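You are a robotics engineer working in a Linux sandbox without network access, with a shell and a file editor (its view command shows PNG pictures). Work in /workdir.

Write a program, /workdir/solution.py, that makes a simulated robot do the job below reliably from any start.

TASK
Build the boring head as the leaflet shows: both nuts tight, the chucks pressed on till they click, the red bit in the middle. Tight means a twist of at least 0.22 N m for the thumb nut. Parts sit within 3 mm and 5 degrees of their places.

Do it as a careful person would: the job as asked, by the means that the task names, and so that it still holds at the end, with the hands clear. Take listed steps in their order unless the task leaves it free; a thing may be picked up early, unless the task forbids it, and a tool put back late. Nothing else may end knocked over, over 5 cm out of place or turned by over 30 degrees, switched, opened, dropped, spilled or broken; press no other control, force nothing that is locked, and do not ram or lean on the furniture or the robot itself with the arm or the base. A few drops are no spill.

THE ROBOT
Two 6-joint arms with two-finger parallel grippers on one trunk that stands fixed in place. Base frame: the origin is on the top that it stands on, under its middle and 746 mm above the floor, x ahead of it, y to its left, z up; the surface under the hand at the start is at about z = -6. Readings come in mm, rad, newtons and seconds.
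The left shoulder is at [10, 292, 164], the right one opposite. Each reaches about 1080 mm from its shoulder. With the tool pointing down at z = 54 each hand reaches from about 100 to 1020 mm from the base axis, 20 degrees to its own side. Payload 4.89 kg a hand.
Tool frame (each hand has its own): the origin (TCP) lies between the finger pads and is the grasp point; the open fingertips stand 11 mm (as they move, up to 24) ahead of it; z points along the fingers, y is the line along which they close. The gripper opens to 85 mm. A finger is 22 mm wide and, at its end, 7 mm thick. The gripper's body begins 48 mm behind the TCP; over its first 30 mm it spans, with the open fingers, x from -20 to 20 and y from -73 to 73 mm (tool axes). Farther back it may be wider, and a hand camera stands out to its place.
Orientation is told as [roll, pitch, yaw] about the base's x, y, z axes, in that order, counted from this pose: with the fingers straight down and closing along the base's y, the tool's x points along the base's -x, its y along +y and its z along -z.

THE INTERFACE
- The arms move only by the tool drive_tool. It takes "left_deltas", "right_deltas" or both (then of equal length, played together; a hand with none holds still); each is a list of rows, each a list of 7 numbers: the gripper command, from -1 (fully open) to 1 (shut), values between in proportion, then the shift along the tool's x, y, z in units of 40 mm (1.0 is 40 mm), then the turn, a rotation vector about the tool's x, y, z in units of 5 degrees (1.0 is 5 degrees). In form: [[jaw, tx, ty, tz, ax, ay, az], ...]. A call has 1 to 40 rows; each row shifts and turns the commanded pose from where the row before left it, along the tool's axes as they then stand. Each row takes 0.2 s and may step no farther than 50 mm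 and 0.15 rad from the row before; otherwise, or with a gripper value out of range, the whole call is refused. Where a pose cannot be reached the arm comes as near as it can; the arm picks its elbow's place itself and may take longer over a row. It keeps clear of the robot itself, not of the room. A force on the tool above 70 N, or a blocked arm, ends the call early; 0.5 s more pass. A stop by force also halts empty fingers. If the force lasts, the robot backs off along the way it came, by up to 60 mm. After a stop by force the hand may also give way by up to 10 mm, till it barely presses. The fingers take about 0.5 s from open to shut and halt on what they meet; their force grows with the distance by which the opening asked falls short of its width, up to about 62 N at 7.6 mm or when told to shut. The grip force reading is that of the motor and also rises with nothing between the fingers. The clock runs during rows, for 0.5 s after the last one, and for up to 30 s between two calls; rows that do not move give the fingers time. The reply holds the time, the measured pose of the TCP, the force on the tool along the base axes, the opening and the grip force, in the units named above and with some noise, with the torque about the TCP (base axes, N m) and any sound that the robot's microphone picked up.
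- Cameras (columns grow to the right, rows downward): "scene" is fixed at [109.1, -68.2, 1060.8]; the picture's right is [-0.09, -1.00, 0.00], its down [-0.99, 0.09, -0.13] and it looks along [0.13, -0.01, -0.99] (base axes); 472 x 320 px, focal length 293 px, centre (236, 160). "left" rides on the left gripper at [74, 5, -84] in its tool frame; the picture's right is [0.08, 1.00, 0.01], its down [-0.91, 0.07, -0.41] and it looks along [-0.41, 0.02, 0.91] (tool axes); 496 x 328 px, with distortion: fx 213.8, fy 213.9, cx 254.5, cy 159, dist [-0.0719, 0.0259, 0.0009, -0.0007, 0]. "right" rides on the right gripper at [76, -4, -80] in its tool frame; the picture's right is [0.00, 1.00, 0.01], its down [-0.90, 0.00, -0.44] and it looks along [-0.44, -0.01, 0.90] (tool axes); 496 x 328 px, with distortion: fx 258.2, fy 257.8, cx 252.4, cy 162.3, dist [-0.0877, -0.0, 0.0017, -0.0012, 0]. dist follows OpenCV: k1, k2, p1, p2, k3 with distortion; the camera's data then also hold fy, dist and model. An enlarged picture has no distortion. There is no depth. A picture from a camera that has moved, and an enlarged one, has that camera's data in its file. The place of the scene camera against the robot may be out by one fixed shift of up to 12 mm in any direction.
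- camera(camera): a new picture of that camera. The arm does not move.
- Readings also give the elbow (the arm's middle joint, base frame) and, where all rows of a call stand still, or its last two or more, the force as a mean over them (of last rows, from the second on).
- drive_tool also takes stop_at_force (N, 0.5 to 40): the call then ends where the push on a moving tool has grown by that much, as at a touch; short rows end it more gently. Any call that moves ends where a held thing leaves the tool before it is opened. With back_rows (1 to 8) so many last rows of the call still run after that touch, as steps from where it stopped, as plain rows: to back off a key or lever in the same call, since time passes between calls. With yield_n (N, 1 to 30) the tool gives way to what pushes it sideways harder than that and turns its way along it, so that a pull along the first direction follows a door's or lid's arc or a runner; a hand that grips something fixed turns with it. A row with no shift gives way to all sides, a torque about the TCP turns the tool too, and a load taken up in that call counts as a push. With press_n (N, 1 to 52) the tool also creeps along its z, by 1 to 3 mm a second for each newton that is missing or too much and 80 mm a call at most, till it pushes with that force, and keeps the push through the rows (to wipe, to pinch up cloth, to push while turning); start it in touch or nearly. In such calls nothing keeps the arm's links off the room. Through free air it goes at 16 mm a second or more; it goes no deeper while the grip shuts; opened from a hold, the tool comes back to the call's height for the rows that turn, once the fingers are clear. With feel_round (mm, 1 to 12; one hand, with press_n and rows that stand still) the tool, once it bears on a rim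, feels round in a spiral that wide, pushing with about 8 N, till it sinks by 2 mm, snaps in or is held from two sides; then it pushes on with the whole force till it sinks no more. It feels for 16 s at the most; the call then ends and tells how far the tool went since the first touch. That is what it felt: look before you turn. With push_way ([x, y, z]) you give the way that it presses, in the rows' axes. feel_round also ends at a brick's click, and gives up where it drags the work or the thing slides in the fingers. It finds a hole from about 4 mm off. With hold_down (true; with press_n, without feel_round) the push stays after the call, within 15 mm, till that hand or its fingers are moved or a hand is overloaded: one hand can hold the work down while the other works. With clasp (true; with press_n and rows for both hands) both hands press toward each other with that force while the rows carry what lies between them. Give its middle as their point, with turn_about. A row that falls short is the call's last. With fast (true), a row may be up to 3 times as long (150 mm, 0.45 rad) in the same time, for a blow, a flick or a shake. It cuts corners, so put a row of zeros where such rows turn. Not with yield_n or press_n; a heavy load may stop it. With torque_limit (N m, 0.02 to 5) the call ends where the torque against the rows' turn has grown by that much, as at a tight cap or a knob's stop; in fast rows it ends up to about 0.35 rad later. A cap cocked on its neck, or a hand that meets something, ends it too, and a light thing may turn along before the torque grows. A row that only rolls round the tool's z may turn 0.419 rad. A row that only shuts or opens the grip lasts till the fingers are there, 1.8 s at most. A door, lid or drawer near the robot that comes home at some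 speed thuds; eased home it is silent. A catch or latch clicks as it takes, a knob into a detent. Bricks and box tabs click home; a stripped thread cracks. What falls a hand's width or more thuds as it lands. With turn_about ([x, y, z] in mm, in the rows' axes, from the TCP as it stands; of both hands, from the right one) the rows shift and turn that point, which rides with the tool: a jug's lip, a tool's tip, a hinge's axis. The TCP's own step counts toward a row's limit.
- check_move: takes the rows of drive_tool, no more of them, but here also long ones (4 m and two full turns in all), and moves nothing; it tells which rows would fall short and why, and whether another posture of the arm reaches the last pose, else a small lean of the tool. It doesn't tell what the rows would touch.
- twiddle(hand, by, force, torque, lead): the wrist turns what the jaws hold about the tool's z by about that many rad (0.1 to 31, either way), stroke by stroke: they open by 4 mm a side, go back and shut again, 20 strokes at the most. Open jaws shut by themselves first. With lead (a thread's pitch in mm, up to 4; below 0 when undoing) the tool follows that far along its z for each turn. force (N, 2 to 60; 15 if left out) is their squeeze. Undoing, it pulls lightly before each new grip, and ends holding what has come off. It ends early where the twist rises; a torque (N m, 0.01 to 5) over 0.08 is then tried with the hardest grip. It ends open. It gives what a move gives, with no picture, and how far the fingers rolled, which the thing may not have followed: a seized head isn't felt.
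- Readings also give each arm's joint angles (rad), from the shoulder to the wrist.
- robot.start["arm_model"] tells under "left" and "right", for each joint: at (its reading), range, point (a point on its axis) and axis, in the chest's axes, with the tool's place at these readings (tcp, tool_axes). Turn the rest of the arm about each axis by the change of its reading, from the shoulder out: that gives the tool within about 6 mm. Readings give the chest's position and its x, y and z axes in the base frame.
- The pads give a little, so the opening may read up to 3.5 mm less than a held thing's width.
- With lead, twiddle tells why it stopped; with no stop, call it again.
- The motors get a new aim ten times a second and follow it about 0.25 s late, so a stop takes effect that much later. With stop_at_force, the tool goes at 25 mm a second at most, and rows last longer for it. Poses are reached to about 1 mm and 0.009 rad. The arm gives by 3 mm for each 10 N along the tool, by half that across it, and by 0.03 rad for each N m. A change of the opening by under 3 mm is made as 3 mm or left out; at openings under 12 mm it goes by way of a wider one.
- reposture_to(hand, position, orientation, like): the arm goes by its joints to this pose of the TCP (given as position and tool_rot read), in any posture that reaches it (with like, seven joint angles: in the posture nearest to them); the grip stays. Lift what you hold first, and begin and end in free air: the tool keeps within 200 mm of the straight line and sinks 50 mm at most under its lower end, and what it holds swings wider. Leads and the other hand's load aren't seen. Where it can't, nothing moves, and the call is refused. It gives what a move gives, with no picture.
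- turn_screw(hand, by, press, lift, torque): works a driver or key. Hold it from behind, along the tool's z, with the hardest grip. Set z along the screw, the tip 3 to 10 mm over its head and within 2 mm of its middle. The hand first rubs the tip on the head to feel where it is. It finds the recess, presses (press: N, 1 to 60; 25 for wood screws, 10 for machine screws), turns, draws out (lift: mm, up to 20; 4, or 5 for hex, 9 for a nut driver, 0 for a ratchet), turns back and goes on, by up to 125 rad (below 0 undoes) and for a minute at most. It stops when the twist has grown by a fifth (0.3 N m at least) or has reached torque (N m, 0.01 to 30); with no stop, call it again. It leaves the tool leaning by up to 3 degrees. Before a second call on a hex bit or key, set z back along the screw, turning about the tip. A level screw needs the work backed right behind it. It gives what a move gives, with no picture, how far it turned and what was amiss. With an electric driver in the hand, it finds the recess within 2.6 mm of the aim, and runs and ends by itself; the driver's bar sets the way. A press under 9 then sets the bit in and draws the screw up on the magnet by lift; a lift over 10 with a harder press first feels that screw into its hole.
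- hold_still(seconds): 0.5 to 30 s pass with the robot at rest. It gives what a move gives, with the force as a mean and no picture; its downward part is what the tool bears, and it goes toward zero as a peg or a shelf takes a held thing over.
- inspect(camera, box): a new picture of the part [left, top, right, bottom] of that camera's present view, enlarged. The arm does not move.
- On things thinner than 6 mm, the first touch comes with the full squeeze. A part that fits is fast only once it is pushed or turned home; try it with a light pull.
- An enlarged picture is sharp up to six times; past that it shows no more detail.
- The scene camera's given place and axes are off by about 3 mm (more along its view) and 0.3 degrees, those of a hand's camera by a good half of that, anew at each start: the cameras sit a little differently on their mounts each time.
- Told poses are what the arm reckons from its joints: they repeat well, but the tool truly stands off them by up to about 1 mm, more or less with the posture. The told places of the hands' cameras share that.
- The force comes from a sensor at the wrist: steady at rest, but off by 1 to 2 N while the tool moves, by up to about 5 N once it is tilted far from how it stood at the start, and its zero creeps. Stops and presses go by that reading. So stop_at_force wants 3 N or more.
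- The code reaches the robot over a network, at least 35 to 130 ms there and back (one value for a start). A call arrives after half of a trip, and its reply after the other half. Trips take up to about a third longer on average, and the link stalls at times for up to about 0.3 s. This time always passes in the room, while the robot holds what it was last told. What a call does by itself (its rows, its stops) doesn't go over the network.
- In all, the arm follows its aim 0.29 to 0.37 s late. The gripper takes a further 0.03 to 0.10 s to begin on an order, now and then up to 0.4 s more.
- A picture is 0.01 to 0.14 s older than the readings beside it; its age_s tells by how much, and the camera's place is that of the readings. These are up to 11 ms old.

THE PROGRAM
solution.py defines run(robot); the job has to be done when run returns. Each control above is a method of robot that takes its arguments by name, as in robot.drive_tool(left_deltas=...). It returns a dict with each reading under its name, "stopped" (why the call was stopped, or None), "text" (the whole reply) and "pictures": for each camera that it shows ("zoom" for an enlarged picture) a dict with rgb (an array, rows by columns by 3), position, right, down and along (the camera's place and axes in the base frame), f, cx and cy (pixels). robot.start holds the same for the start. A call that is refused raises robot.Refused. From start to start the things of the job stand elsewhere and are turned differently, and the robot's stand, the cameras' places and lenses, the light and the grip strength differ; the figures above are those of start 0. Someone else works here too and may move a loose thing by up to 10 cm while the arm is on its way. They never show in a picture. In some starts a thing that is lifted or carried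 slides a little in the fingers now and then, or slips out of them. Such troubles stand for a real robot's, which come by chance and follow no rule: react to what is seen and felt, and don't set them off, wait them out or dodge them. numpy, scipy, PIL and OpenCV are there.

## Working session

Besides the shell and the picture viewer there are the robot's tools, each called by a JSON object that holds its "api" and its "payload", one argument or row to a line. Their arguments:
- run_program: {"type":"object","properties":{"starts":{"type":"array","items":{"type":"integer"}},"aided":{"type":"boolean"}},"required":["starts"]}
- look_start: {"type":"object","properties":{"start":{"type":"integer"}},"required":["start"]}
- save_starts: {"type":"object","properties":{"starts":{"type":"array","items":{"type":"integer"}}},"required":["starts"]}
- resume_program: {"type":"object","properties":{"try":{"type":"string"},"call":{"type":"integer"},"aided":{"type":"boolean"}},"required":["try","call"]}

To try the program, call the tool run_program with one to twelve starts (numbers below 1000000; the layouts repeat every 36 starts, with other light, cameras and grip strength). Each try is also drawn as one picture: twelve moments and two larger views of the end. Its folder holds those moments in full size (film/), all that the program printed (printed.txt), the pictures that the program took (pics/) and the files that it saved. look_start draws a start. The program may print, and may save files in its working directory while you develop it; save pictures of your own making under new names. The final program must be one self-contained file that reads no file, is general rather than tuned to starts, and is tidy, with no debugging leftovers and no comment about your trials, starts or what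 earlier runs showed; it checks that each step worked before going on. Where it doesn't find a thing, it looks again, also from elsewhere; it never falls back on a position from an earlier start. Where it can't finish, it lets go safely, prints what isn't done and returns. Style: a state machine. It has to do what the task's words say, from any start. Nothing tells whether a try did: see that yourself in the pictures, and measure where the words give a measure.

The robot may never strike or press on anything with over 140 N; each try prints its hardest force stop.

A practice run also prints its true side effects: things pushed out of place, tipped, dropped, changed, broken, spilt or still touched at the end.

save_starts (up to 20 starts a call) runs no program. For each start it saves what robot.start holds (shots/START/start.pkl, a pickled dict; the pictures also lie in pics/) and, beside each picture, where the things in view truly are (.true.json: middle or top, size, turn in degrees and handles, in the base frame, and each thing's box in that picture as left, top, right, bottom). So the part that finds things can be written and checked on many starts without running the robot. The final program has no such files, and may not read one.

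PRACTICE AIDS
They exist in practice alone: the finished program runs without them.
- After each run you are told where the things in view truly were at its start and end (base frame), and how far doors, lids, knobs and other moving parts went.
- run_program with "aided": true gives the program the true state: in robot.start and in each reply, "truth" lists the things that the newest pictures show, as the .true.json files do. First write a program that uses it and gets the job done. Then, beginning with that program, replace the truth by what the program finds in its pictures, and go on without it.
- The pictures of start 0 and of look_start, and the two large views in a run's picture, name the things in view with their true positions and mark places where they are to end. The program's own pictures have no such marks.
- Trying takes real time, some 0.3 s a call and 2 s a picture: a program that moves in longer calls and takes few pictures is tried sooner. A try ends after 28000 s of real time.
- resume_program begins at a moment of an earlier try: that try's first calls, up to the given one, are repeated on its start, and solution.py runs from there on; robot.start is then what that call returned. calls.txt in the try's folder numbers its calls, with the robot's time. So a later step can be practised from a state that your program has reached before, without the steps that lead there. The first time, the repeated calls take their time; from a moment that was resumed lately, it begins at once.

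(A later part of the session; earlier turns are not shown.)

```bash
cd /workdir && cat src/00_head.py src/10_geometry.py src/20_models.py src/22_tables.py
```

```text
"""Builds the three-spindle boring head.

The hand cameras find each part by fitting its model to the edges in their pictures.
A state machine then fetches the parts in the leaflet's order, seats each by touch and
checks it before it goes on. Lengths are in mm, angles in rad and forces in N.
"""

from enum import Enum, auto
from functools import lru_cache
from itertools import islice, product, takewhile
from typing import NamedTuple

import cv2
import numpy as np
from numpy.linalg import norm


# ---------------------------------------------------------------- geometry

X, Y, Z = np.eye(3)
DEG = np.pi / 180
TEETH = 16
TOOTH = 2 * np.pi / TEETH


def unit(v):
    v = np.asarray(v, float)
    return v / np.maximum(norm(v, axis=-1, keepdims=True), 1e-9)


def turn(axis, angle=1.0):
    return cv2.Rodrigues(np.asarray(axis, float) * angle)[0]


def rotvec(R):
    return cv2.Rodrigues(R)[0].ravel()


def cross(a, b):
    return np.array([a[1] * b[2] - a[2] * b[1], a[2] * b[0] - a[0] * b[2], a[0] * b[1] - a[1] * b[0]])


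def angle_between(a, b):
    return float(np.arctan2(norm(cross(a, b)), a @ b))


def swing(a, b):
    """The least rotation that takes direction a to direction b."""
    return turn(unit(cross(a, b)), angle_between(a, b))


def wrap(a, period=2 * np.pi):
    return (a + period / 2) % period - period / 2


def heading(v):
    return float(np.arctan2(v[1], v[0]))


def ramp(value, low, high):
    return np.clip((value - low) / (high - low), 0, 1)


def circle(radius, z=0.0, count=8):
    t = np.arange(count) * 2 * np.pi / count
    return np.c_[radius * np.cos(t), radius * np.sin(t), np.full(count, z)]


def attitude(yaw, tilt=0.0):
    return turn(Z, yaw) @ turn(Y, tilt)


def tool_axes(yaw, pitch=0.0, roll=0.0):
    """Fingers down, leant sideways by roll, about the closing line by pitch, then turned by yaw."""
    return attitude(yaw, pitch) @ turn(X, roll) @ np.diag([-1.0, 1.0, -1.0])


class Pose:
    def __init__(self, p=(0, 0, 0), R=np.eye(3)):
        self.p, self.R = np.array(p, float), np.array(R, float)

    def __mul__(self, other):
        return Pose(self.p + self.R @ other.p, self.R @ other.R)

    def inv(self):
        return Pose(-self.R.T @ self.p, self.R.T)

    def out(self, points):
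        return np.asarray(points, float) @ self.R.T + self.p

    def into(self, points):
        return (np.asarray(points, float) - self.p) @ self.R

    def shifted(self, d):
        return Pose(self.p + d, self.R)

    def steps_to(self, goal, shift, twist):
        """Poses along the straight way to the goal, no farther apart than shift and twist."""
        d, r = goal.p - self.p, rotvec(goal.R @ self.R.T)
        count = int(max(norm(d) / shift, norm(r) / twist)) + 1
        return [Pose(self.p + d * k / count, turn(r, k / count) @ self.R) for k in range(1, count + 1)]

    @property
    def z(self):
        return self.R[:, 2]

    @property
    def tilt(self):
        return angle_between(self.z, Z)

    @property
    def yaw(self):
        return heading(self.R[:, 0])


def dotted(lines):
    """Rows of point and tangent along straight lines."""
    rows = [np.zeros((0, 6))]
    for start, end in np.array(lines, float):
        length = norm(end - start)
        count = int(min(length / 1.5, 16 + length / 15))
        if count:
            points = start + np.outer((np.arange(count) + 0.5) / count, end - start)
            rows.append(np.hstack([points, np.broadcast_to((end - start) / length, points.shape)]))
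    return np.vstack(rows)


class Solid(NamedTuple):
    """An upright box (half sizes a, b), tube or gear (radius a); without height, a line on a face."""
    form: str
    a: float
    b: float
    z0: float
    z1: float
    x: float = 0.0
    y: float = 0.0

    @property
    def middle(self):
        return np.array([self.x, self.y, (self.z0 + self.z1) / 2])

    @property
    def half(self):
        return np.array([self.a, self.b, (self.z1 - self.z0) / 2])

    def distance(self, points):
        x, y, z = np.abs(points - self.middle).T
        across = [x - self.a, y - self.b] if self.form == "box" else [np.hypot(x, y) - self.a]
        gaps = np.array(across + [z - self.half[2]])
        return norm(np.maximum(gaps, 0), axis=0) + np.minimum(gaps.max(0), 0)

    def hides(self, points, eye, grow):
        o, d = points - self.middle, eye - points + 1e-9
        half = self.half * ([0.85, 0.85, 1] if self.form == "gear" else 1) + grow
        near, far = (-o - half * np.sign(d)) / d, (-o + half * np.sign(d)) / d
        if self.form != "box":
            a, b = (d[:, :2] ** 2).sum(1), (o[:, :2] * d[:, :2]).sum(1)
            root = np.sqrt(np.maximum(b * b - a * ((o[:, :2] ** 2).sum(1) - half[0] ** 2), 0))
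            near[:, :2], far[:, :2] = ((-b - root) / a)[:, None], ((-b + root) / a)[:, None]
        return np.maximum(near.max(1), 0) < np.minimum(far.min(1), 1)

    @lru_cache(None)
    def creases(self):
        """Rows of point and tangent along the sharp edges."""
        centre, levels = np.array([self.x, self.y, 0.0]), {self.z0, self.z1}
        if self.form == "tube":
            radial = circle(1, count=int(np.clip(4 * self.a, 12, 48)))
            return np.vstack([np.c_[centre + self.a * radial + Z * z, np.cross(Z, radial)] for z in levels])
        if self.form == "gear":
            teeth = [turn(Z, (k + 0.5) * TOOTH) for k in range(TEETH)]
            tooth = [([0.775 * self.a, side * 0.086 * self.a, z], [self.a, side * 0.035 * self.a, z])
                     for side in (-1, 1) for z in levels] + [([self.a, 0, self.z0 + 1.5], [self.a, 0, self.z1 - 1.5])]
            return dotted(np.concatenate([np.array(tooth) @ R.T for R in teeth]))
        corners = centre + self.half * [[-1, -1, 0], [1, -1, 0], [1, 1, 0], [-1, 1, 0]]
        return dotted([(corners[k] + Z * z, corners[k - 1] + Z * z) for k in range(4) for z in levels]
                      + [(c + Z * self.z0, c + Z * self.z1) for c in corners])

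    def outline(self, eye):
        """The sharp edges and, of a tube, the two sides as the eye sees them."""
        rows, centre = self.creases(), np.array([self.x, self.y, 0.0])
        away = norm((eye - centre)[:2])
        if self.form == "gear":
            return rows[np.abs(rows[:, 2] - (self.z0 if eye[2] > self.middle[2] else self.z1)) > 0.1]
        if self.form == "tube" and self.z1 > self.z0 and away > 1.2 * self.a:
            sides = [centre + turn(Z, heading(eye - centre) + s * np.arccos(self.a / away))[:, 0] * self.a for s in (-1, 1)]
            return np.vstack([rows, dotted([(c + Z * self.z0, c + Z * self.z1) for c in sides])])
        return rows

    def surface(self, step):
        """Points all over the faces."""
        ticks = [np.linspace(-1, 1, int(2 * h / step) + 2) for h in self.half]
        points = np.stack(np.meshgrid(*ticks), -1).reshape(-1, 3)
        points = points[np.abs(points).max(1) == 1]
        if self.form != "box":
            points[:, :2] = unit(points[:, :2]) * np.abs(points[:, :2]).max(1, keepdims=True)
        return self.middle + points * self.half


def box(length, width, z0, z1=None, x=0.0, y=0.0):
    return Solid("box", length / 2, width / 2, z0, z0 if z1 is None else z1, x, y)


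def tube(diameter, z0, z1=None, x=0.0, y=0.0):
    return Solid("tube", diameter / 2, diameter / 2, z0, z0 if z1 is None else z1, x, y)


@lru_cache(1024)
def bounds(solids):
    """The middle and the half sizes of a box around the solids."""
    low = np.min([s.middle - s.half for s in solids], axis=0)
    high = np.max([s.middle + s.half for s in solids], axis=0)
    return (low + high) / 2, (high - low) / 2


class Body:
    """Solids at a pose."""

    def __init__(self, pose, solids, scale=1.0):
        self.pose, self.solids, self.scale = pose, tuple(solids), scale
        self.filled = [s for s in solids if s.z1 > s.z0]

    def out(self, points):
        return self.pose.out(np.asarray(points) * self.scale)

    def into(self, points):
        return self.pose.into(points) / self.scale

    @property
    def middle(self):
        return self.out(bounds(self.solids)[0])

    @property
    def radius(self):
        return norm(bounds(self.solids)[1]) * self.scale

    @property
    def height(self):
        return max(s.z1 for s in self.solids) * self.scale

    def surface(self, step):
        return self.out(np.vstack([s.surface(step) for s in self.filled]))

    def distance(self, points, limit=30.0):
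        """How far each point lies from the body; all beyond the limit count as far away."""
        local, (middle, half) = self.into(points), bounds(self.solids)
        near = (np.abs(local - middle) - half).max(1) * self.scale < limit
        result = np.full(len(local), 999.0)
        if near.any():
            result[near] = np.min([s.distance(local[near]) for s in self.filled], axis=0) * self.scale
        return result

    def hides(self, points, eye, grow=-0.25):
        """Which of the points the body hides from the eye."""
        rays, toward = points - eye, self.middle - eye
        share = np.clip(rays @ toward / (rays ** 2).sum(1), 0, 1)
        hidden = norm(toward - rays * share[:, None], axis=1) < self.radius + 2 * abs(grow)
        if hidden.any():
            local, local_eye = self.into(points[hidden]), self.into(eye)
            hidden[hidden] = np.any([s.hides(local, local_eye, grow) for s in self.filled], axis=0)
        return hidden


# ---------------------------------------------------------------- the things of the job

SPINDLES_AT, STUDS_AT = (-40, 0, 40), (-88, 88)
BITS_AT, RIBS_AT = (-90, -50, -10), (40, 85)


class Kind:
    """A sort of thing at its nominal size, with its foot at the origin and its axis along z.

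    paint is the colour that it shows at the mark's points and as far as spread around them.
    rests are the tilts at which it can lie, the handiest first.
    period is the turn about its axis after which it looks the same, 0 for a round thing.
    """

    def __init__(self, name, solids, paint, mark, spread, rests=(0,), period=0.0):
        self.name, self.solids, self.paint, self.spread, self.period = name, tuple(solids), paint, spread, period
        self.mark, self.rests = np.array(mark, float), np.array(rests) * DEG
        self.large = solids[0].form == "box"


def bit_kind(name, paint):
    solids = [tube(10, 0, 24), tube(10, 24, 30), tube(7.4, 30, 62), tube(7.8, 62, 66), tube(2, 66, 70)]
    return Kind(name, solids, paint, [Z * z for z in range(28, 56, 4)], 6, (0, 91))


def wood_kind(name, details):
    mark = list(product(range(-96, 97, 16), (-15, 15), [20]))
    return Kind(name, [box(220, 60, 0, 20)] + details, "wood", mark, 16, period=2 * np.pi)


HOUSING = Kind("housing",
               [box(260, 90, 0, 6), box(200, 56, 6, 30)] + [tube(26.8, 30, x=x) for x in SPINDLES_AT]
               + [tube(8, 30, 79, x) for x in STUDS_AT] + [tube(6, 80, x=x) for x in STUDS_AT],
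               "dark", [(x, y, 6) for x in range(-120, 121, 12) for y in range(-36, 37, 12) if abs(x) > 100 or abs(y) > 28],
               9, period=np.pi)
COVER = Kind("cover",
             [box(200, 56, 0, 30)] + [tube(d, 30, x=x) for x in SPINDLES_AT for d in (10.9, 16.6)]
             + [tube(8.7, 30, x=x) for x in STUDS_AT],
             "yellow", np.vstack([circle(6.9, 30) + X * x for x in SPINDLES_AT]), 4, period=np.pi)
RACK = wood_kind("rack", [box(6, 40, 20, 27, x) for x in RIBS_AT] + [tube(10.6, 20, x=x) for x in BITS_AT])
STAND = wood_kind("stand", [tube(10.6, 20, x=x) for x in (-75, 0, 75)])
LEAFLET = Kind("leaflet",
               [box(300, 420, -1, 0, -150), box(63.4, 183, 0, None, -45.5, 99.5), box(39.5, 141, 0, None, -45.5, 99.5)]
               + [tube(14.5, 0, None, -45.5, 99.5 + 0.705 * y) for y in SPINDLES_AT],
               "dark", list(product((-20, -45, -71), range(20, 181, 20), [0])), 16, (60,), 2 * np.pi)
BEARING = Kind("bearing", [tube(26, 0, 12)] + [tube(d, z) for d in (10.4, 13.8, 22.4) for z in (0, 12)],
               "red", circle(9, 12), 4, (0, 90))
SPINDLE = Kind("spindle",
               [tube(10, 2.5, 12.4), Solid("gear", 22.1, 22.1, 12.4, 22.4), tube(10, 22.4, 60), tube(7.4, 0), tube(7.4, 63)],
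               "yellow", circle(16, 18), 5, (0, 37, 113), TOOTH)
WASHER = Kind("washer", [tube(22, 0, 4), tube(8.9, 0), tube(8.9, 4)], "edgy", circle(11, 4), 7, (0, 20, 37))
NUT = Kind("nut", [tube(16, 0, 6), tube(29.3, 6, 16), tube(8.7, 0), tube(8.7, 16)],
           "dark", circle(9, 12), 6, (0, 90, 180))
CHUCK = Kind("chuck", [tube(21, 0, 14), tube(18, 14, 46), tube(10.4, 0), tube(10.4, 46)],
             "dark", circle(5, 7), 4, (0, 93, 180))
BITS = RED_BIT, BLACK_BIT = bit_kind("red bit", "red"), bit_kind("black bit", "dark")


class Thing(Body):
    """A thing of some kind where it is believed to be; score tells how well the pictures bore that out."""

    def __init__(self, kind, pose, scale):
        super().__init__(pose, kind.solids, scale)
        self.kind, self.score = kind, 0.0

    def at(self, pose):
        return Thing(self.kind, pose, self.scale)

    def resting(self, point):
        """Turned as it is, with its mark over the point and its lowest edge at the point's height."""
        shift = point - self.out(self.kind.mark.mean(0))
        shift[2] = point[2] - min(self.out(s.creases()[:, :3])[:, 2].min() for s in self.solids)
        return self.at(self.pose.shifted(shift))


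class Grip(NamedTuple):
    """A way to hold a part, in its nominal measures.

    The fingers point at its axis at a height, leant from it by so many degrees, and end beyond it.
    They may stand aside along the tool's x, be rolled about its z, and feel on for what lies under the part.
    """
    width: float
    height: float
    lean: float = 0
    beyond: float = 0
    cost: float = 0
    aside: float = 0
    roll: float = 0
    feel: float = 0


BIT_GRIPS = [Grip(7.6, 38), Grip(7.6, 42, 20, 4, 4), Grip(7.6, 44, 45, -6.3, 8, feel=2), Grip(10, 26, 90, 3.4, 10, feel=2)]
GRIPS = {
    BEARING: [Grip(26, 5), Grip(26, 7.6, cost=3), Grip(26, 4.5, 15, cost=5), Grip(26, 7, 30, cost=7),
              Grip(26, 9.2, 45, cost=9)],
    SPINDLE: [Grip(10, 30), Grip(10, 44, cost=2), Grip(10, 38, 15, 4, 3), Grip(10, 42, 30, 6, 5),
              Grip(10, 45, 45, 6, 7), Grip(10, 44, 75, 2, 9)],
    COVER: [Grip(56, 8), Grip(56, 8, cost=3, aside=20), Grip(56, 22, cost=4), Grip(56, 12, 20, cost=5)],
    WASHER: [Grip(22, 1.1, feel=2), Grip(22, 1.1, cost=3, aside=6, feel=2), Grip(22, 3.6, 15, cost=6, feel=2)],
    NUT: [Grip(29.3, 6), Grip(29.3, 9.5, cost=3), Grip(29.3, 7, 15, cost=4), Grip(29.3, 8, 30, cost=6),
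          Grip(29.3, 10, 45, cost=8), Grip(29.3, 12, 135, cost=8)],
    CHUCK: [Grip(18, 20), Grip(18, 24, 20, 2, 3), Grip(18, 24, 46, -0.5, 4), Grip(18, 30, 90, 7, 8),
            Grip(18, 28, 65, 3, 9), Grip(18, 30, 90, 2.2, 10), Grip(18, 34, 115, 3, 10), Grip(18, 32, 135, -1, 11),
            Grip(46, 23, 90, 7, 11, roll=90), Grip(46, 23, 90, 7, 12, aside=6, roll=90),
            Grip(46, 23, 90, 1.5, 13, roll=90)],
    RED_BIT: BIT_GRIPS,
    BLACK_BIT: BIT_GRIPS,
}


class Seat(NamedTuple):
    """A part's place: x along the housing, and the nominal heights of its foot over the housing's foot.

    At entry it meets what it goes on, below caught it can only be on it, and at home it is seated.
    push is the force with which it is pressed home from above.
    """
    kind: Kind
    x: float
    entry: float
    caught: float
    home: float
    push: float = 0


SEATS = ([Seat(BEARING, x, 30, 28.6, 24, 52) for x in SPINDLES_AT]
         + [Seat(SPINDLE, x, 36, 31.5, 24.6, 52) for x in SPINDLES_AT]
         + [Seat(COVER, 0, 87.6, 33, 30)]
         + [Seat(WASHER, x, 80, 65, 60) for x in STUDS_AT]
         + [Seat(NUT, x, 80, 76.5, 64) for x in STUDS_AT]
         + [Seat(CHUCK, x, 87.6, 80, 65.6, 52) for x in SPINDLES_AT]
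         + [Seat(RED_BIT if x == 0 else BLACK_BIT, x, 111.6, 104, 91.6) for x in SPINDLES_AT])
BLOCK_TOP, RACK_HOLE_FLOOR = 30.0, 5.0
THREAD_PITCH, NUT_TORQUE = 1.25, 0.32
```

```bash
cd /workdir && cat src/25_robot.py src/30_vision.py
```

```text
# ---------------------------------------------------------------- the robot's shape

UPPER_ARM, FOREARM, WRIST_ASIDE, WRIST_LINK, TOOL_LENGTH = 425.0, 392.0, 133.9, 100.0, 242.0
JOINT_LOW = np.array([-2.85, -1.55, 0.25, -1.05, 0.3, -2.95])
JOINT_HIGH = np.array([2.85, 1.85, 2.74, 4.65, 2.8, 2.95])
WIDE_OPEN = 85.0
TRUNK = [Body(Pose(), [tube(114, -12, 20), tube(100, 20, 80), box(180, 66, 76, 130, -21, -5)]),
         Body(Pose([10, 0, 120], turn(Y, -20 * DEG)), [box(60, 44, 0, 700)]),
         *(Body(Pose([60, y, 0]), [tube(150, -12, 20), tube(130, 20, 100), tube(124, 100, 240)]) for y in (-420, 420))]
FOOT_PLATES = [Body(Pose([60, y, 0]), [box(200, 200, -12, 0)]) for y in (-420, 420)]


def fingertip(opening):
    """How far the fingertips stand ahead of the TCP."""
    return float(np.interp(opening, [0, 10, 25, 40, 55, 70, 85], [23.8, 24, 23.8, 22.3, 19.9, 16, 10.7]))


def finger_solids(opening):
    """The fingers in the tool's frame: the four solids of their ends first, then links and palm."""
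    tip, inner, outer = fingertip(opening), opening / 2, 63 + opening / 8.5
    pieces = [(22, inner, inner + 7, tip - 6, tip), (22, inner, inner + 13, tip - 38, tip - 6),
              (38, inner + 2, inner + 34, tip - 62, tip - 38), (40, inner + 2, outer, -85, tip - 62)]
    return [box(width, y1 - y0, z0, z1, 0, side * (y0 + y1) / 2)
            for width, y0, y1, z0, z1 in pieces for side in (-1, 1)] + [box(40, 80, -85, -48)]


def link_body(start, end, radius):
    return Body(Pose(start, swing(Z, end - start)), [tube(2 * radius, 0, round(norm(end - start)))])


class Linkage:
    """The kinematics of the arm on one side: 1 is left, -1 is right."""

    def __init__(self, side):
        self.side, self.shoulder = side, np.array([60.0, 420.0 * side, 164.0])

    def plane(self, q1):
        """The level directions along the arm and toward the side on which its wrist sits."""
        c, s = np.cos(q1), np.sin(q1)
        return np.array([c, -self.side * s, 0]), np.array([-s, -self.side * c, 0])

    def chain(self, q):
        ahead, aside = self.plane(q[0])
        upper, fore, link = (ahead * np.sin(a) + Z * np.cos(a) for a in np.cumsum([q[1], q[2], np.pi / 2 - q[3]]))
        elbow = self.shoulder + UPPER_ARM * upper
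        return aside, elbow, elbow + FOREARM * fore, link

    def tool_at(self, q):
        aside, _, wrist, link = self.chain(q)
        z = self.side * cross(link, aside) * np.sin(q[4]) + aside * np.cos(q[4])
        x = turn(z, -self.side * q[5]) @ -link
        return Pose(wrist + WRIST_ASIDE * aside + WRIST_LINK * link + TOOL_LENGTH * z, np.c_[x, cross(z, x), z])

    def links(self, q):
        """Start, end and radius of each link, from the shoulder out."""
        aside, elbow, wrist, link = self.chain(q)
        second = wrist + WRIST_ASIDE * aside
        return [(self.shoulder, self.shoulder + 212 * aside, 64), (self.shoulder + 138 * aside, elbow + 138 * aside, 58),
                (elbow - 50 * aside, elbow + 212 * aside, 64), (elbow, wrist, 48),
                (wrist - 60 * aside, second, 42), (second - 60 * link, second + WRIST_LINK * link, 42)]

    def joints(self, pose, leeway=0.0):
        """The joint angles for a pose of the tool, or None where it is out of reach."""
        d = pose.p - TOOL_LENGTH * pose.z - self.shoulder
        if norm(d[:2]) < WRIST_ASIDE + 40:
            return None
        q1 = wrap(-self.side * heading(d) - np.arcsin(WRIST_ASIDE / norm(d[:2])))
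        ahead, aside = self.plane(q1)
        link = self.side * unit(cross(aside, pose.z))
        out, up = (d - WRIST_LINK * link) @ ahead, (d - WRIST_LINK * link)[2]
        q3 = np.arccos(np.clip((out ** 2 + up ** 2 - UPPER_ARM ** 2 - FOREARM ** 2) / (2 * UPPER_ARM * FOREARM), -1, 1))
        q2 = np.arctan2(out, up) - np.arctan2(FOREARM * np.sin(q3), UPPER_ARM + FOREARM * np.cos(q3))
        q4 = q2 + q3 + np.arctan2(link[2], link @ ahead)
        q6 = -self.side * np.arctan2(link @ pose.R[:, 1], -link @ pose.R[:, 0])
        q = np.array([q1, q2, q3, q4, angle_between(pose.z, aside), q6])
        return q if np.all((JOINT_LOW - leeway < q) & (q < JOINT_HIGH + leeway)) else None


# ---------------------------------------------------------------- seeing

FAINT_EDGE = 0.2
MOUNT_SLACK = (2.0, 2.0, 0.5, 0.004, 0.004, 0.004)


def slack(shift=(8, 8, 1), twist=(0, 0, 10), scale=0.0):
    """How far a fit may be expected to shift (mm), turn (degrees) and scale a thing."""
    return np.r_[shift, np.array(twist) * DEG, scale]


def sample(image, pixels, mode=cv2.INTER_LINEAR):
    """The image's values at a two-dimensional array of pixels."""
    return cv2.remap(image, np.clip(pixels, -9, 9999).astype(np.float32), None, mode)


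def camera_pose(picture):
    return Pose(picture["position"], np.c_[picture["right"], picture["down"], picture["along"]])


class View:
    """An enlarged picture of a hand camera; blockers are the robot's parts as they then stood."""

    def __init__(self, picture, arm, blockers):
        self.arm, self.tool_axes, self.blockers = arm, arm.pose.R, blockers
        self.told = camera_pose(picture)
        self.f, self.centre = picture["f"], np.array([picture["cx"], picture["cy"]]) - 0.5
        self.rgb = np.asarray(picture["rgb"], np.float32) + 10
        self.size = np.array(self.rgb.shape[1::-1])
        self.maps = {}

    @property
    def camera(self):
        shift, twist = self.arm.mount.reshape(2, 3) @ self.tool_axes.T
        return Pose(self.told.p + shift + self.arm.offset, turn(twist) @ self.told.R)

    def project(self, points):
        local = self.camera.into(points)
        return local[..., :2] / np.maximum(local[..., 2:], 1) * self.f + self.centre

    def pixels_per_mm(self, point):
        return self.f / max(self.camera.into(point)[2], 30)

    def shows(self, points, bodies=()):
        """Which points lie in the picture with nothing known before them."""
        pixels, eye = self.project(points), self.camera.p
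        shown = np.all((pixels > 2) & (pixels < self.size - 3), axis=1)
        for body, grow in [(b, -0.25) for b in bodies] + [(b, 0.7) for b in self.blockers]:
            if shown.any():
                shown[shown] = ~body.hides(points[shown], eye, grow)
        return shown

    def edge_map(self, blur):
        """Per pixel, the contrast's direction as a doubled angle, and its strength."""
        blur = 0.8 * 1.5 ** round(np.log(max(blur / 0.8, 1)) / np.log(1.5))
        if blur not in self.maps:
            gy, gx = np.gradient(cv2.GaussianBlur(np.sqrt(self.rgb), (0, 0), blur) * float(np.hypot(blur, 1)), axis=(0, 1))
            self.maps[blur] = np.dstack([m.sum(2) for m in (gx * gx - gy * gy, 2 * gx * gy, gx * gx + gy * gy)])
        return self.maps[blur]

    def paint_map(self, paint):
        """Per pixel, how well its colour, taken against that of the light table top, suits the paint."""
        if paint not in self.maps:
            tone = np.log(cv2.GaussianBlur(self.rgb, (0, 0), 0.8))
            some = tone[::4, ::4].reshape(-1, 3)
            tone -= np.median(some[some.min(1) >= np.percentile(some.min(1), 70)], axis=0)
            red, yellow = tone[..., 0] - tone[..., 1], tone[..., 1] - tone[..., 2]
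            self.maps.update(red=ramp(red - 0.6 * np.maximum(yellow, 0), 0.06, 0.3),
                             yellow=ramp(yellow - np.maximum(red - 0.3, 0), 0.1, 0.6),
                             wood=ramp(red + yellow, 0.12, 0.35),
                             dark=ramp(-tone.mean(2) - red - yellow, 0.2, 0.8),
                             edgy=ramp(np.sqrt(self.edge_map(0.8)[..., 2]), FAINT_EDGE, 3 * FAINT_EDGE))
        return self.maps[paint]

    def outline(self, thing, others=()):
        """The points of a thing's edges that should show, and the edges' normals in the picture."""
        eye = thing.into(self.camera.p)
        rows = np.vstack([solid.outline(eye) for solid in thing.solids])
        rows = rows[np.abs((unit(rows[:, :3] - eye) * rows[:, 3:]).sum(1)) < 0.985]
        rows = rows[self.shows(thing.out(rows[:, :3]), [thing, *others])]
        points = thing.out(rows[:, :3])
        along = unit(self.project(thing.out(rows[:, :3] + 0.01 * rows[:, 3:])) - self.project(points))
        return points, np.c_[-along[:, 1], along[:, 0]]

    def contrast(self, pixels, normals, blur):
        """For a row of pixels per normal: the contrast along it, and how much that is like an edge."""
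        a, b, whole = np.moveaxis(sample(self.edge_map(blur), pixels, cv2.INTER_CUBIC), -1, 0)
        nx, ny = normals.T[..., None]
        along = (nx * nx - ny * ny) * a + 2 * nx * ny * b
        return np.sqrt(np.maximum(along, 0)), np.clip(along / (np.abs(whole) + FAINT_EDGE ** 2), -1, 1)

    def edges_near(self, points, normals, reach):
        """Along each normal: how many pixels away edges lie, and how clear they are."""
        step = max(0.5, reach / 16)
        ticks = np.arange(-17, 18) * step
        contrast, clear = self.contrast(self.project(points)[:, None] + ticks[:, None] * normals[:, None], normals, step)
        before, here, after = contrast[:, :-2], contrast[:, 1:-1], contrast[:, 2:]
        peak = (here > before) & (here >= after)
        offsets = ticks[1:-1] + peak * step * (before - after) / np.minimum(2 * (before - 2 * here + after), -1e-6)
        return offsets, peak * np.maximum(clear[:, 1:-1], 0)

    def leverage(self, thing, points, normals, axes):
        """How the edges move in the picture with the thing's pose and scale and with the camera's mount."""
        camera = self.camera
        local = camera.into(points)
        slope = np.c_[normals, -(normals * local[:, :2]).sum(1) / local[:, 2]] * (self.f / local[:, 2:]) @ camera.R.T
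        lever = points - thing.middle
        return np.c_[slope @ axes, np.cross(lever, slope) @ axes, (slope * (points - thing.pose.p)).sum(1),
                     -slope @ self.tool_axes, np.cross(slope, points - camera.p) @ self.tool_axes]


def views_of(body, views):
    """The views in whose frame some of the body may lie."""
    return [v for v in views if np.all(np.abs(v.project(body.middle) - v.size / 2)
                                       < v.size / 2 + 0.8 * body.radius * v.pixels_per_mm(body.middle))]


def fit(thing, views, freedom, reaches, others=(), axes=np.eye(3), arm=None):
    """Moves a thing till its edges lie on those of the pictures, looking as far as each reach in turn.

    With an arm given, the mount of that arm's camera is corrected as well.
    """
    freedom = np.r_[freedom, MOUNT_SLACK if arm else np.zeros(6)]
    moved, views = np.zeros(13), views_of(thing, views)
    for reach in reaches:
        terms = []
        for view in views:
            points, normals = view.outline(thing, others)
            if len(points):
                zoom, each = view.pixels_per_mm(thing.middle), np.ones(len(points))
                terms.append((view.leverage(thing, points, normals, axes) * freedom,
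                              *view.edges_near(points, normals, reach * zoom), zoom * each))
        if not terms:
            break
        leverage, offsets, clear, zoom = (np.concatenate(column) for column in zip(*terms))
        step = np.zeros(13)
        for spread in np.geomspace(reach / 2, reach / 6, 10):
            miss = (offsets - (leverage @ step)[:, None]) / np.maximum(spread * zoom, 0.8)[:, None]
            weights = clear * np.exp(-0.5 * miss ** 2)
            total = weights.sum(1) + 1e-9
            trust = total / (total + 0.3) / ((0.8 * zoom) ** 2 + 2)
            step = np.linalg.solve(leverage.T @ (leverage * trust[:, None]) + np.eye(13),
                                   leverage.T @ (trust * (weights * offsets).sum(1) / total) - moved)
        moved += step
        step *= freedom
        twist, middle = turn(axes @ step[3:6]), thing.middle
        thing.pose = Pose(middle + axes @ step[:3] + twist @ (thing.pose.p - middle), twist @ thing.pose.R)
        thing.scale *= 1 + step[6]
        if arm:
            arm.mount = arm.mount + step[7:]
    thing.score = likeness(thing, views, others)
    return thing


def painted(thing, views, others=()):
    """How well the pictures show the thing's paint at its mark, from 0 to 1."""
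    mark = thing.out(thing.kind.mark)
    values = [value for v in views
              for value in sample(v.paint_map(thing.kind.paint), v.project(mark)[None])[0][v.shows(mark, others)]]
    return float(np.mean(values)) if values else 0.0


def likeness(thing, views, others=()):
    """The share of a thing's edges that the pictures show in place, lowered where its colour is missing."""
    found, count = 0.0, 0
    for view in views:
        points, normals = view.outline(thing, others)
        if len(points):
            offsets, clear = view.edges_near(points, normals, 0)
            tolerance = np.hypot(0.45 * view.pixels_per_mm(thing.middle), 1.0)
            found += (clear * np.exp(-0.5 * (offsets / tolerance) ** 2)).max(1).sum()
            count += len(points)
    share = found / max(count + 10, 0.2 * sum(len(solid.creases()) for solid in thing.solids))
    return share * (0.5 + 0.5 * ramp(painted(thing, views, others), 0.05, 0.4))


def sweep(things, views, reach):
    """Shifts each of some guesses at one place over the table to where its edges suit the pictures best."""
    ticks = np.linspace(-reach, reach, 15)
    shifts = np.array(list(product(ticks, ticks, [0])))
    for thing in things:
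        edges, paint, count = np.zeros(len(shifts)), np.zeros(len(shifts)), 15
        mark = thing.out(thing.kind.mark)
        for view in views:
            points, normals = (rows[::2] for rows in view.outline(thing))
            if len(points):
                moves = view.project(mark.mean(0) + shifts) - view.project(mark.mean(0))
                blur = reach / 14 * view.pixels_per_mm(mark[0])
                edges += view.contrast(view.project(points)[:, None] + moves, normals, blur)[1].sum(0)
                paint += sample(view.paint_map(thing.kind.paint), view.project(mark)[:, None] + moves).mean(0) * len(points)
                count += len(points)
        scores = (edges + 0.3 * paint) / count
        thing.pose, thing.score = thing.pose.shifted(shifts[scores.argmax()]), scores.max()
    return sorted(things, key=lambda thing: -thing.score)


class Chart:
    """The views laid out over the table top and over the large things that stand on it."""

    CELL = 3.0
    GRID = np.stack(np.meshgrid(np.arange(-120, 720, CELL), np.arange(-780, 690, CELL), [0.0]), -1)[:, :, 0]

    def __init__(self, views, scene):
        self.views, self.points = views, self.GRID.copy()
        flat = self.points.reshape(-1, 3)
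        flat[:, 2] = scene.ground(flat)
        self.shown = [v.shows(flat + 12 * Z, scene.large).reshape(scene.top.shape) & scene.top for v in views]

    def paint(self, paint, height=0.0):
        layers = [sample(v.paint_map(paint), v.project(self.points + height * Z)) * shown
                  for v, shown in zip(self.views, self.shown)]
        return sum(layers) / np.maximum(sum(self.shown), 1)

    def patches(self, kind, scale):
        """Places and headings at which the kind's paint stands out, the clearest first."""
        mark = scale * kind.mark @ attitude(0, kind.rests[0]).T
        paint, height = self.paint(kind.paint, mark[:, 2].mean()), mark[:, 2].mean()
        mark = (mark - mark.mean(0))[:, :2] / self.CELL
        size = int(norm(mark, axis=1).max() + kind.spread / self.CELL + 5)
        cells = np.stack(np.meshgrid(*2 * [np.arange(-size, size + 1)]), -1)
        yaws = np.arange(0, 180, 4 if kind.large else 180) * DEG
        responses = []
        for yaw in yaws:
            beyond = norm((cells @ turn(Z, yaw)[:2, :2])[:, :, None] - mark, axis=3).min(2) - kind.spread / self.CELL
            inside, around = ramp(beyond, 0.5, -0.5), ramp(beyond, 0, 1) * ramp(beyond, 4, 3)
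            responses.append(cv2.filter2D(paint, -1, inside / inside.sum() - around / around.sum()))
        best, turned = np.max(responses, axis=0), np.argmax(responses, axis=0)
        while best.max() > 0.05:
            row, column = np.unravel_index(best.argmax(), best.shape)
            yield self.points[row, column] + height * Z, yaws[turned[row, column]]
            cv2.circle(best, (int(column), int(row)), min(size - 3, 12), 0, -1)
```

```bash
cd /workdir && cat src/35_scene.py src/40_arm.py src/90_dev.py
```

```text
# ---------------------------------------------------------------- what is where

LIKELY, SURE = 0.4, 0.5

# The room around the housing, which is bolted to the middle of the bench; x points away from the robot.
WORK_AREA = box(760, 1230, -50, 50, 20)
SIDE_WALL = box(3000, 200, -700, 1500, 0, -745)
LEAFLET_ROOM, UNKNOWN_ROOM = box(400, 900, 0, 290, 420), box(1200, 1400, 0, 290)


class Scene:
    """All that is known of the table and the things on it."""

    def __init__(self):
        self.table, self.scale, self.things, self.seated = -6.0, 1.0, [], []
        self.place_bench(Pose([280, 90, 0]))

    def place_bench(self, pose):
        cells, shape = Chart.GRID.reshape(-1, 3), Chart.GRID.shape[:2]
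        free = np.all([body.distance(cells) > 4 for body in TRUNK], axis=0)
        self.bench, self.top = pose, (free & (Body(pose, [WORK_AREA]).distance(cells) < 0)).reshape(shape)
        self.unseen = self.top.copy()

    @property
    def fixtures(self):
        """The wall, and the leaflet with its props or else all the room in which it may stand."""
        props = [Body(t.pose, [box(300, 420, -130, 2, -150)], t.scale) for t in self.of(LEAFLET)]
        doubt = Body(self.bench, [LEAFLET_ROOM if self.of(HOUSING) else UNKNOWN_ROOM])
        return [Body(self.bench, [SIDE_WALL])] + (props or [doubt])

    @property
    def large(self):
        return [t for t in self.things if t.kind.large]

    def of(self, kind):
        return [t for t in self.things if t.kind is kind]

    def loose(self, *kinds):
        return [t for t in self.things if t.kind in kinds and t not in self.seated]

    def besides(self, thing):
        return [t for t in self.things if t is not thing]

    def ground(self, points):
        """The height of the level face on which a thing would lie at each point."""
        heights = np.full(len(points), self.table)
        for thing in self.large:
            local = thing.into(points)
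            for solid in thing.filled:
                if solid.form == "box" and thing.pose.tilt < 0.1:
                    over = np.all(np.abs(local - solid.middle)[:, :2] < solid.half[:2], axis=1)
                    heights[over] = np.maximum(heights[over], thing.out(Z * solid.z1)[2])
        return heights

    def guesses(self, kind, point, yaw):
        """The ways in which a thing of the kind may lie with its mark near the point."""
        levels = np.unique(self.ground(point + np.vstack([circle(4), circle(9), circle(14)])))
        for level, tilt in product([self.table] if kind.large else levels, kind.rests):
            if kind.large:
                yaws = [yaw + a + b for a in np.arange(0, kind.period, np.pi) for b in (-0.06, 0, 0.06)]
            else:
                yaws = np.arange(0, 360, 12) * DEG if tilt else np.unique(np.arange(4) / 4 * kind.period)
            for turned, scale in product(yaws, (0.94, 1, 1.06) if kind is LEAFLET else [self.scale]):
                yield Thing(kind, Pose(R=attitude(turned, tilt)), scale).resting(np.r_[point[:2], level])

    def identify(self, kind, point, yaw, views, freedom):
        """The best reading of what lies near the point as a thing of the kind."""
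        guesses = list(self.guesses(kind, point, yaw))
        views = views_of(guesses[0], views)
        if not kind.large:
            views = sorted(views, key=lambda v: -v.shows(point + circle(15), self.large).sum() * v.pixels_per_mm(point))[:3]
        reach, reaches = (24, (14, 8, 5, 3)) if kind.large else (10, (4, 3, 2))
        ranked = sweep(guesses, views, reach)
        firsts = [next(t for t in ranked if abs(t.pose.tilt - tilt) < DEG) for tilt in kind.rests]
        readings = [fit(t, views, freedom, reaches, self.large) for t in dict.fromkeys(ranked[:3] + firsts)]
        return max(readings, key=lambda thing: thing.score)

    def spot(self, kind, chart, tries, freedom=slack()):
        """Readings of the clearest patches of the kind's paint that no known thing accounts for."""
        known = [t for t in self.things if t.score > SURE and t.kind.large == kind.large]
        fresh = ((point, yaw) for point, yaw in chart.patches(kind, self.scale)
                 if not any(t.distance(point[None])[0] < 3 for t in known)
                 and (kind is not LEAFLET or Body(self.bench, [LEAFLET_ROOM]).distance(point[None])[0] < 0))
        return [self.identify(kind, point, yaw, chart.views, freedom) for point, yaw in islice(fresh, tries)]

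    def bits_in_rack(self, views):
        return [fit(Thing(kind, Pose(rack.out([x, 0, RACK_HOLE_FLOOR])), self.scale), views, slack((2, 2, 0.3)), (3, 2), self.large)
                for rack, x, kind in product(self.of(RACK), BITS_AT, BITS)]

    def admit(self, readings):
        """Takes up the readings that are likely and do not clash with better ones."""
        for thing in sorted(readings, key=lambda t: -t.score):
            rivals = [t for t in self.things if clash(thing, t)]
            alike = sorted((t for t in self.of(thing.kind) if t not in rivals), key=lambda t: -t.score)
            rivals += alike[count_of(thing.kind) - 1:]
            if thing.score > LIKELY and all(t.score < thing.score and t.kind.large <= thing.kind.large for t in rivals):
                self.things = [t for t in self.things if t not in rivals] + [thing]

    def lacks(self, kind):
        return sum(t.score > SURE for t in self.of(kind)) < count_of(kind)

    def find_housing(self, views):
        """Finds the housing, and by it the table's height and the size of all things."""
        readings = self.spot(HOUSING, Chart(views, self), 5, slack((8, 8, 4), scale=0.05))
        for reading, scale in product(sorted(readings, key=lambda t: -t.score)[:2], (0.93, 0.98, 1.02, 1.07)):
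            self.admit([fit(Thing(HOUSING, reading.pose, scale), views, slack((8, 8, 4), scale=0.03), (5, 3, 2))])
        for housing in self.of(HOUSING):
            self.table, self.scale = housing.pose.p[2], housing.scale
            self.place_bench(Pose(housing.pose.p, attitude(wrap(housing.pose.yaw - np.pi / 2, np.pi))))

    def find_large(self, views):
        for kinds, tries in (([LEAFLET], 4), ([STAND, RACK], 4), ([COVER], 10)):
            if any(self.lacks(kind) for kind in kinds):
                chart = Chart(views, self)
                freedom = slack(scale=0.04 * (LEAFLET in kinds))
                self.admit([reading for kind in kinds for reading in self.spot(kind, chart, tries, freedom)])

    def find_small(self, views):
        chart = Chart(views, self)
        seen = np.any([~self.top, *chart.shown], axis=0)
        self.unseen &= cv2.erode(seen.astype(np.uint8), np.ones((9, 9))) == 0
        self.admit(self.bits_in_rack(views))
        for kind in (SPINDLE, BEARING, NUT, CHUCK, WASHER, *BITS):
            if self.lacks(kind):
                self.admit(self.spot(kind, chart, 8))

    def mark_unseen(self, point, radius, unseen=True):
        self.unseen[self.top & (norm((Chart.GRID - point)[..., :2], axis=2) < radius)] = unseen

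    def blind_spot(self, near):
        """A point amid a part of the table that is still to be searched, near the given one; None if there is none."""
        share = cv2.GaussianBlur(self.unseen.astype(np.float32), (0, 0), 20) * self.unseen
        costs = np.where(share > 0.08, norm(Chart.GRID - near, axis=2) - 250 * share, np.inf)
        return Chart.GRID.reshape(-1, 3)[costs.argmin()] if costs.min() < np.inf else None

    def confirm(self, part, views):
        """Measures a part and its neighbours in close views; tells whether it is there."""
        kind, others = part.kind, self.besides(part)
        readings = [fit(part.at(part.pose), views, slack((3, 3, 1)), (4, 2, 1.5), others)]
        if not kind.large:
            readings.append(self.identify(kind, part.out(kind.mark.mean(0)), 0, views, slack()))
        best = max((fit(t, views, slack((2, 2, 0.7)), (1.5,), others) for t in readings), key=lambda t: t.score)
        if len(views) > 1:
            askew = fit(best.at(best.pose), views, slack((3, 3, 4), (8, 8, 8)), (4, 3, 2, 1.5), others)
            if askew.score > best.score + 0.04:
                best = askew
        if best.score < LIKELY:
            return False
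        sunk = self.table - best.surface(2)[:, 2].min()
        part.pose, part.score = best.pose.shifted(sunk * Z * (sunk > -1.5)), max(best.score, SURE + 0.01)
        for other in others:
            if other.kind not in (HOUSING, LEAFLET) and other not in self.seated and other.distance(part.surface(8)).min() < 25:
                seen = fit(other.at(other.pose), views, slack((1, 1, 0.3), (0, 0, 30 / other.radius)), (3, 2), self.besides(other))
                other.pose = seen.pose if seen.score > LIKELY else other.pose
        return True


def count_of(kind):
    return max(1, sum(seat.kind is kind for seat in SEATS))


def clash(a, b):
    """Whether two things would take up the same room; a bit may stand in the rack."""
    apart, (small, big) = norm(a.middle - b.middle), sorted((a, b), key=lambda t: t.radius)
    if apart > a.radius + b.radius or small.kind in BITS and big.kind is RACK:
        return False
    return apart < 9 or np.mean(big.distance(small.surface(5)) < -2.5) > 0.12 or small.distance(big.surface(5)).min() < -5
# ---------------------------------------------------------------- the arms

ROW_SHIFT, ROW_TWIST, ROWS_PER_CALL = 40.0, 0.14, 40


class Setback(Exception):
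    """A move or a step did not go as planned."""


class Load(NamedTuple):
    """A held part, its pose in the tool's frame and its width between the pads."""
    part: Thing
    hold: Pose
    width: float

    def tool_for(self, pose):
        return pose * self.hold.inv()


class Arm(Linkage):
    """An arm with its hand and camera.

    mount corrects the camera's told place (shift and turn in the tool's axes), and offset
    brings the arm's told positions into line with the other arm's at the housing.
    """

    def __init__(self, robot, name, side):
        super().__init__(side)
        self.robot, self.name, self.load, self.other = robot, name, None, None
        self.mount, self.offset, self.calibrated = np.zeros(6), np.zeros(3), False
        self.note(robot.start)
        self.asked = min(self.opening, WIDE_OPEN)
        self.optics = robot.camera(camera=name)["pictures"][name]
        self.lens = self.pose.inv() * camera_pose(self.optics)

    def note(self, reply):
        self.pose = Pose(reply[f"{self.name}_position"] + self.offset, tool_axes(*reply[f"{self.name}_tool_rot"][::-1]))
        self.q = np.delete(reply[f"{self.name}_joint angles"], 2)
        self.opening = reply[f"{self.name}_opening"]
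        self.stopped, self.text = reply["stopped"] or "", reply["text"]
        if self.load:
            part = self.load.part
            part.pose = self.pose * self.load.hold
            if self.opening < self.load.width - 4.5:
                self.load = None
                raise Setback(f"the {part.kind.name} has slipped from the fingers")

    def rows(self, poses):
        steps = [a.inv() * b for a, b in zip([self.pose] + poses, poses)]
        return [np.r_[1 - 2 * self.asked / WIDE_OPEN, s.p / 40, rotvec(s.R) / (5 * DEG)].tolist() for s in steps]

    def can_follow(self, poses):
        poses = poses[::-(len(poses) // ROWS_PER_CALL + 1)][::-1]
        return "every row is in reach" in self.robot.check_move(**{f"{self.name}_deltas": self.rows(poses)})["text"]

    def drive(self, poses, **options):
        rows = self.rows(poses)
        for first in range(0, len(rows), ROWS_PER_CALL):
            self.note(self.robot.drive_tool(**{f"{self.name}_deltas": rows[first:first + ROWS_PER_CALL]}, **options))
            if self.stopped:
                break

    def follow(self, poses, opening=None):
        """Goes through free air and comes to rest at the last pose."""
        self.asked = self.asked if opening is None else opening
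        self.drive(poses + poses[-1:])
        if self.stopped or norm(self.pose.p - poses[-1].p) > 25:
            raise Setback(f"the {self.name} hand did not get where it was sent ({self.stopped or 'out of reach'})")

    def move(self, goal, step=25.0):
        self.follow(self.pose.steps_to(goal, step, ROW_TWIST))

    def rise(self, height):
        self.move(self.pose.shifted(height * Z))

    def feel(self, goal, force=4.0, step=2.0):
        """Goes slowly toward the goal; tells whether it touched something on the way."""
        self.drive(self.pose.steps_to(goal, step, ROW_TWIST), stop_at_force=force)
        return bool(self.stopped)

    def press(self, force, poses=None, **options):
        """Pushes straight down."""
        self.drive(poses or 6 * [self.pose], press_n=force, push_way=(-Z @ self.pose.R).tolist(), **options)

    def grip(self, opening):
        self.asked, self.load = opening, None
        self.drive([self.pose])

    def twiddle(self, by, lead, **options):
        self.note(self.robot.twiddle(hand=self.name, by=by, lead=lead, **options))
        self.asked = self.opening

    @lru_cache(None)
    def hand(self, opening):
        """The solids of the hand in the tool's frame."""
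        x, y, z = self.lens.p
        return tuple(finger_solids(opening) + [tube(84, -285, -78), box(34, 50, -115, -68, -39),
                                               box(38, 36, z - 30, z + 6, x + 4, y), box(x, 30, z - 40, z - 5, x / 2)])

    @lru_cache(None)
    def hand_points(self, opening):
        """Points on the hand, and the room that each needs besides: none at the fingers' ends."""
        ends = np.vstack([s.surface(4) for s in self.hand(opening)[:4]])
        rest = np.vstack([s.surface(11) for s in self.hand(opening)[4:]])
        return np.vstack([ends, rest]), np.r_[np.zeros(len(ends)), np.full(len(rest), 4.0)]

    def bodies(self, pose=None):
        """The links and the hand, as they stand or as they would with the tool at a pose."""
        links = self.links(self.joints(pose) if pose else self.q)
        return [link_body(*link) for link in links] + [Body(pose or self.pose, self.hand(round(self.opening)))]

    def picture(self, frame):
        reply = self.robot.inspect(camera=self.name, box=[int(round(edge)) for edge in frame])
        fingers = Body(self.pose, finger_solids(self.load.width if self.load else self.opening))
        return View(reply["pictures"]["zoom"], self, [fingers] + TRUNK + FOOT_PLATES + self.bodies()[:2] + self.other.bodies())

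    def look(self, point, radius):
        """An enlarged picture of what lies within the radius of a point."""
        optics, local = self.optics, (self.pose * self.lens).into(point)
        size = np.array(optics["rgb"].shape[1::-1])
        ray = local[:2] / local[2]
        middle = [optics["cx"], optics["cy"]] + optics["f"] * ray * (1 + optics["dist"][0] * ray @ ray)
        half = size * np.clip(radius * optics["f"] * np.hypot(1, norm(ray)) / local[2] / size[1], 1 / 12, 1 / 2)
        middle = np.clip(middle, half, size - half)
        return self.picture([*(middle - half), *(middle + half)])

    def look_around(self):
        """Four enlarged pictures that cover what the camera sees ahead of the fingers."""
        size = np.tile(self.optics["rgb"].shape[1::-1], 2)
        return [self.picture(size * [x, y, x + 0.45, y + 0.42]) for x in (0.08, 0.47) for y in (0.0, 0.32)]




# ================================================================ development harness
import pickle, time, traceback, sys, re
np.set_printoptions(precision=1, suppress=True, linewidth=220)
class _Rec:
    def __init__(s, robot):
        s.robot, s.Refused, s.start, s.log, s.t = robot, robot.Refused, robot.start, [], 0
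        s.keep('start', {}, robot.start)
    def keep(s, name, k, r):
        r = dict(r)
        r['pictures'] = {n: dict(p, rgb=cv2.imencode('.png', p['rgb'])[1]) for n, p in r.get('pictures', {}).items() if name in ('camera', 'inspect')}
        s.log.append((name, k, r)); s.t = r.get('time_s', s.t)
    def __getattr__(s, name):
        def call(**k):
            if s.t > 2300 or len(s.log) > 1500 or 'JOB' in globals() and len(JOB.troubles) > 7: raise SystemError('dev limit')
            r = getattr(s.robot, name)(**k); s.keep(name, k, r)
            h = 'left' if 'left_deltas' in k or k.get('hand') == 'left' else 'right'
            if name == 'check_move':
                if 'every row' not in r['text']: print('     x', len(k[h+'_deltas']), r['text'][:150].replace('\n', ' '))
            elif name in ('drive_tool', 'twiddle'):
                ex = [l for l in r['text'].split('\n') if not l.startswith(('left_', 'right_', 'chest', 'head pan', 'time_s', 'left joints', 'right joints', 'stopped')) and l != r['stopped']]
                o = ' '.join(f'{a[:5]}{b:.0f}' for a, b in k.items() if a in ('press_n', 'feel_round', 'stop_at_force'))
                st = re.sub(r'stopped in row \d+ \(\w+ hand\): |; the commanded pose.*', '', r['stopped'] or ''); st = 'TOUCH' if 'as much as was asked' in st else 'SANK' if 'it sank' in st else st[:110]
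                if ex or o or st: print(f"  #{len(s.log)-1} {name[:2]} {o} p{np.array(r[h+'_position'])} F{np.array(r[h+'_ft_force']).round().astype(int)} o{r[h+'_opening']}", st, re.sub(r'the \w+ tool went since the first touch', '', str(ex or ''))[:200])
            return r
        return call
def _t(t): return f"{t.kind.name} {t.score:.2f} {t.middle} t{t.pose.tilt/DEG:.0f} y{t.pose.yaw/DEG:.0f}"
_N = {'ball bearing':BEARING,'geared spindle':SPINDLE,'thumb nut':NUT,'quick chuck':CHUCK,'gear cover':COVER,'thick washer':WASHER,'red dowel bit':RED_BIT,'black dowel bit':BLACK_BIT}
def _true(p):
    t = next((e[2].get('truth') for e in JOB.robot.log[::-1] if e[0] == 'drive_tool'), None) or []
    t = [x for x in (t['things'] if isinstance(t, dict) else t) if _N.get(x['name']) is p.kind]
    if not t: return ''
    x = min(t, key=lambda x: norm(x['centre'] - p.middle)); return f"TRUE{x['centre'] - p.middle} t{x['tilt']}"
def _wrap(cls, name, before=None, after=None):
    f = getattr(cls, name)
    def g(self, *a, **k):
        b = before(self, *a) if before else None
        r = f(self, *a, **k)
        if after: after(self, r, b, *a)
        return r
    setattr(cls, name, g)
for _s in State:
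    if _s is not State.END:
        _wrap(Job, _s.name.lower(), lambda j, n=_s.name: print(f"{j.robot.t:.0f}s #{len(j.robot.log)-1} >{n} {j.arm.name[0]} {j.part.kind.name if j.part else ''}"))
_wrap(Job, 'calibrate', None, lambda j, r, b: print('   mount', j.arm.mount * [1, 1, 1, 1000, 1000, 1000], 'offset', j.arm.offset, f's {j.scene.scale:.4f}', j.housing.pose.p))
_wrap(Job, 'touch', None, lambda j, r, b, p, *a: print(f'   touch {r-p[2]:+.2f}'))
_wrap(Scene, 'find_small', lambda s, v: list(s.things), lambda s, r, b, v: print('   found', '; '.join(_t(t) for t in s.things if t not in b or not s.seated and t.kind.large), 'LACKS', [k.name for k in GRIPS if s.lacks(k)]))
_wrap(Scene, 'confirm', lambda s, p, v: p.middle, lambda s, r, b, p, v: print('   confirm', r, _t(p), 'moved', p.middle - b, _true(p)))
_wrap(Space, 'plans', lambda *a: time.process_time(), lambda s, r, b, *a: print(f'   plans {len(r)} {time.process_time()-b:.1f}s', *[f'{p.cost:.1f} {tuple(p.grip)[:4]} o{p.opening:.0f} {p.direct}' for p in r[:1]]))
def _watch(j, r, b):
    b = j.part.at(j.arm.load.hold); print(f'   inhand {j.part.kind.name} {r.score:.2f}', r.middle - b.middle, 'rot', rotvec(r.pose.R @ b.pose.R.T) / DEG, _true(j.part))
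_wrap(Job, 'sight_load', None, _watch)
_wrap(Job, 'has_slid', None, lambda j, r, b: r and print('   SLID'))
_wrap(Job, 'insert', None, lambda j, r, b: r is State.FASTEN and print('   foot-home', j.part.kind.name, j.part.pose.p - j.on_seat(j.seat.home)))
_wrap(Job, 'check', None, lambda j, r, b: print('   checked', _true(j.part)))
_fit = fit
def fit(thing, *a, **k):
    p = thing.pose.p; r = _fit(thing, *a, **k)
    if sys._getframe(1).f_code.co_name in ('check', 'calibrate'): print('   fit', sys._getframe(1).f_code.co_name, _t(r), 'moved', r.pose.p - p)
    return r
def run(robot):
    rec = _Rec(robot); t0 = time.time()
    try:
        global JOB; JOB = Job(rec); JOB.run()
    except Exception:
        traceback.print_exc(file=sys.stdout)
    print(f'END sim {rec.t:.0f}s real {time.time()-t0:.0f}s cpu {time.process_time():.0f}s')
    pickle.dump(rec.log, open('log.pkl', 'wb')); print('\n' * 3000)
```

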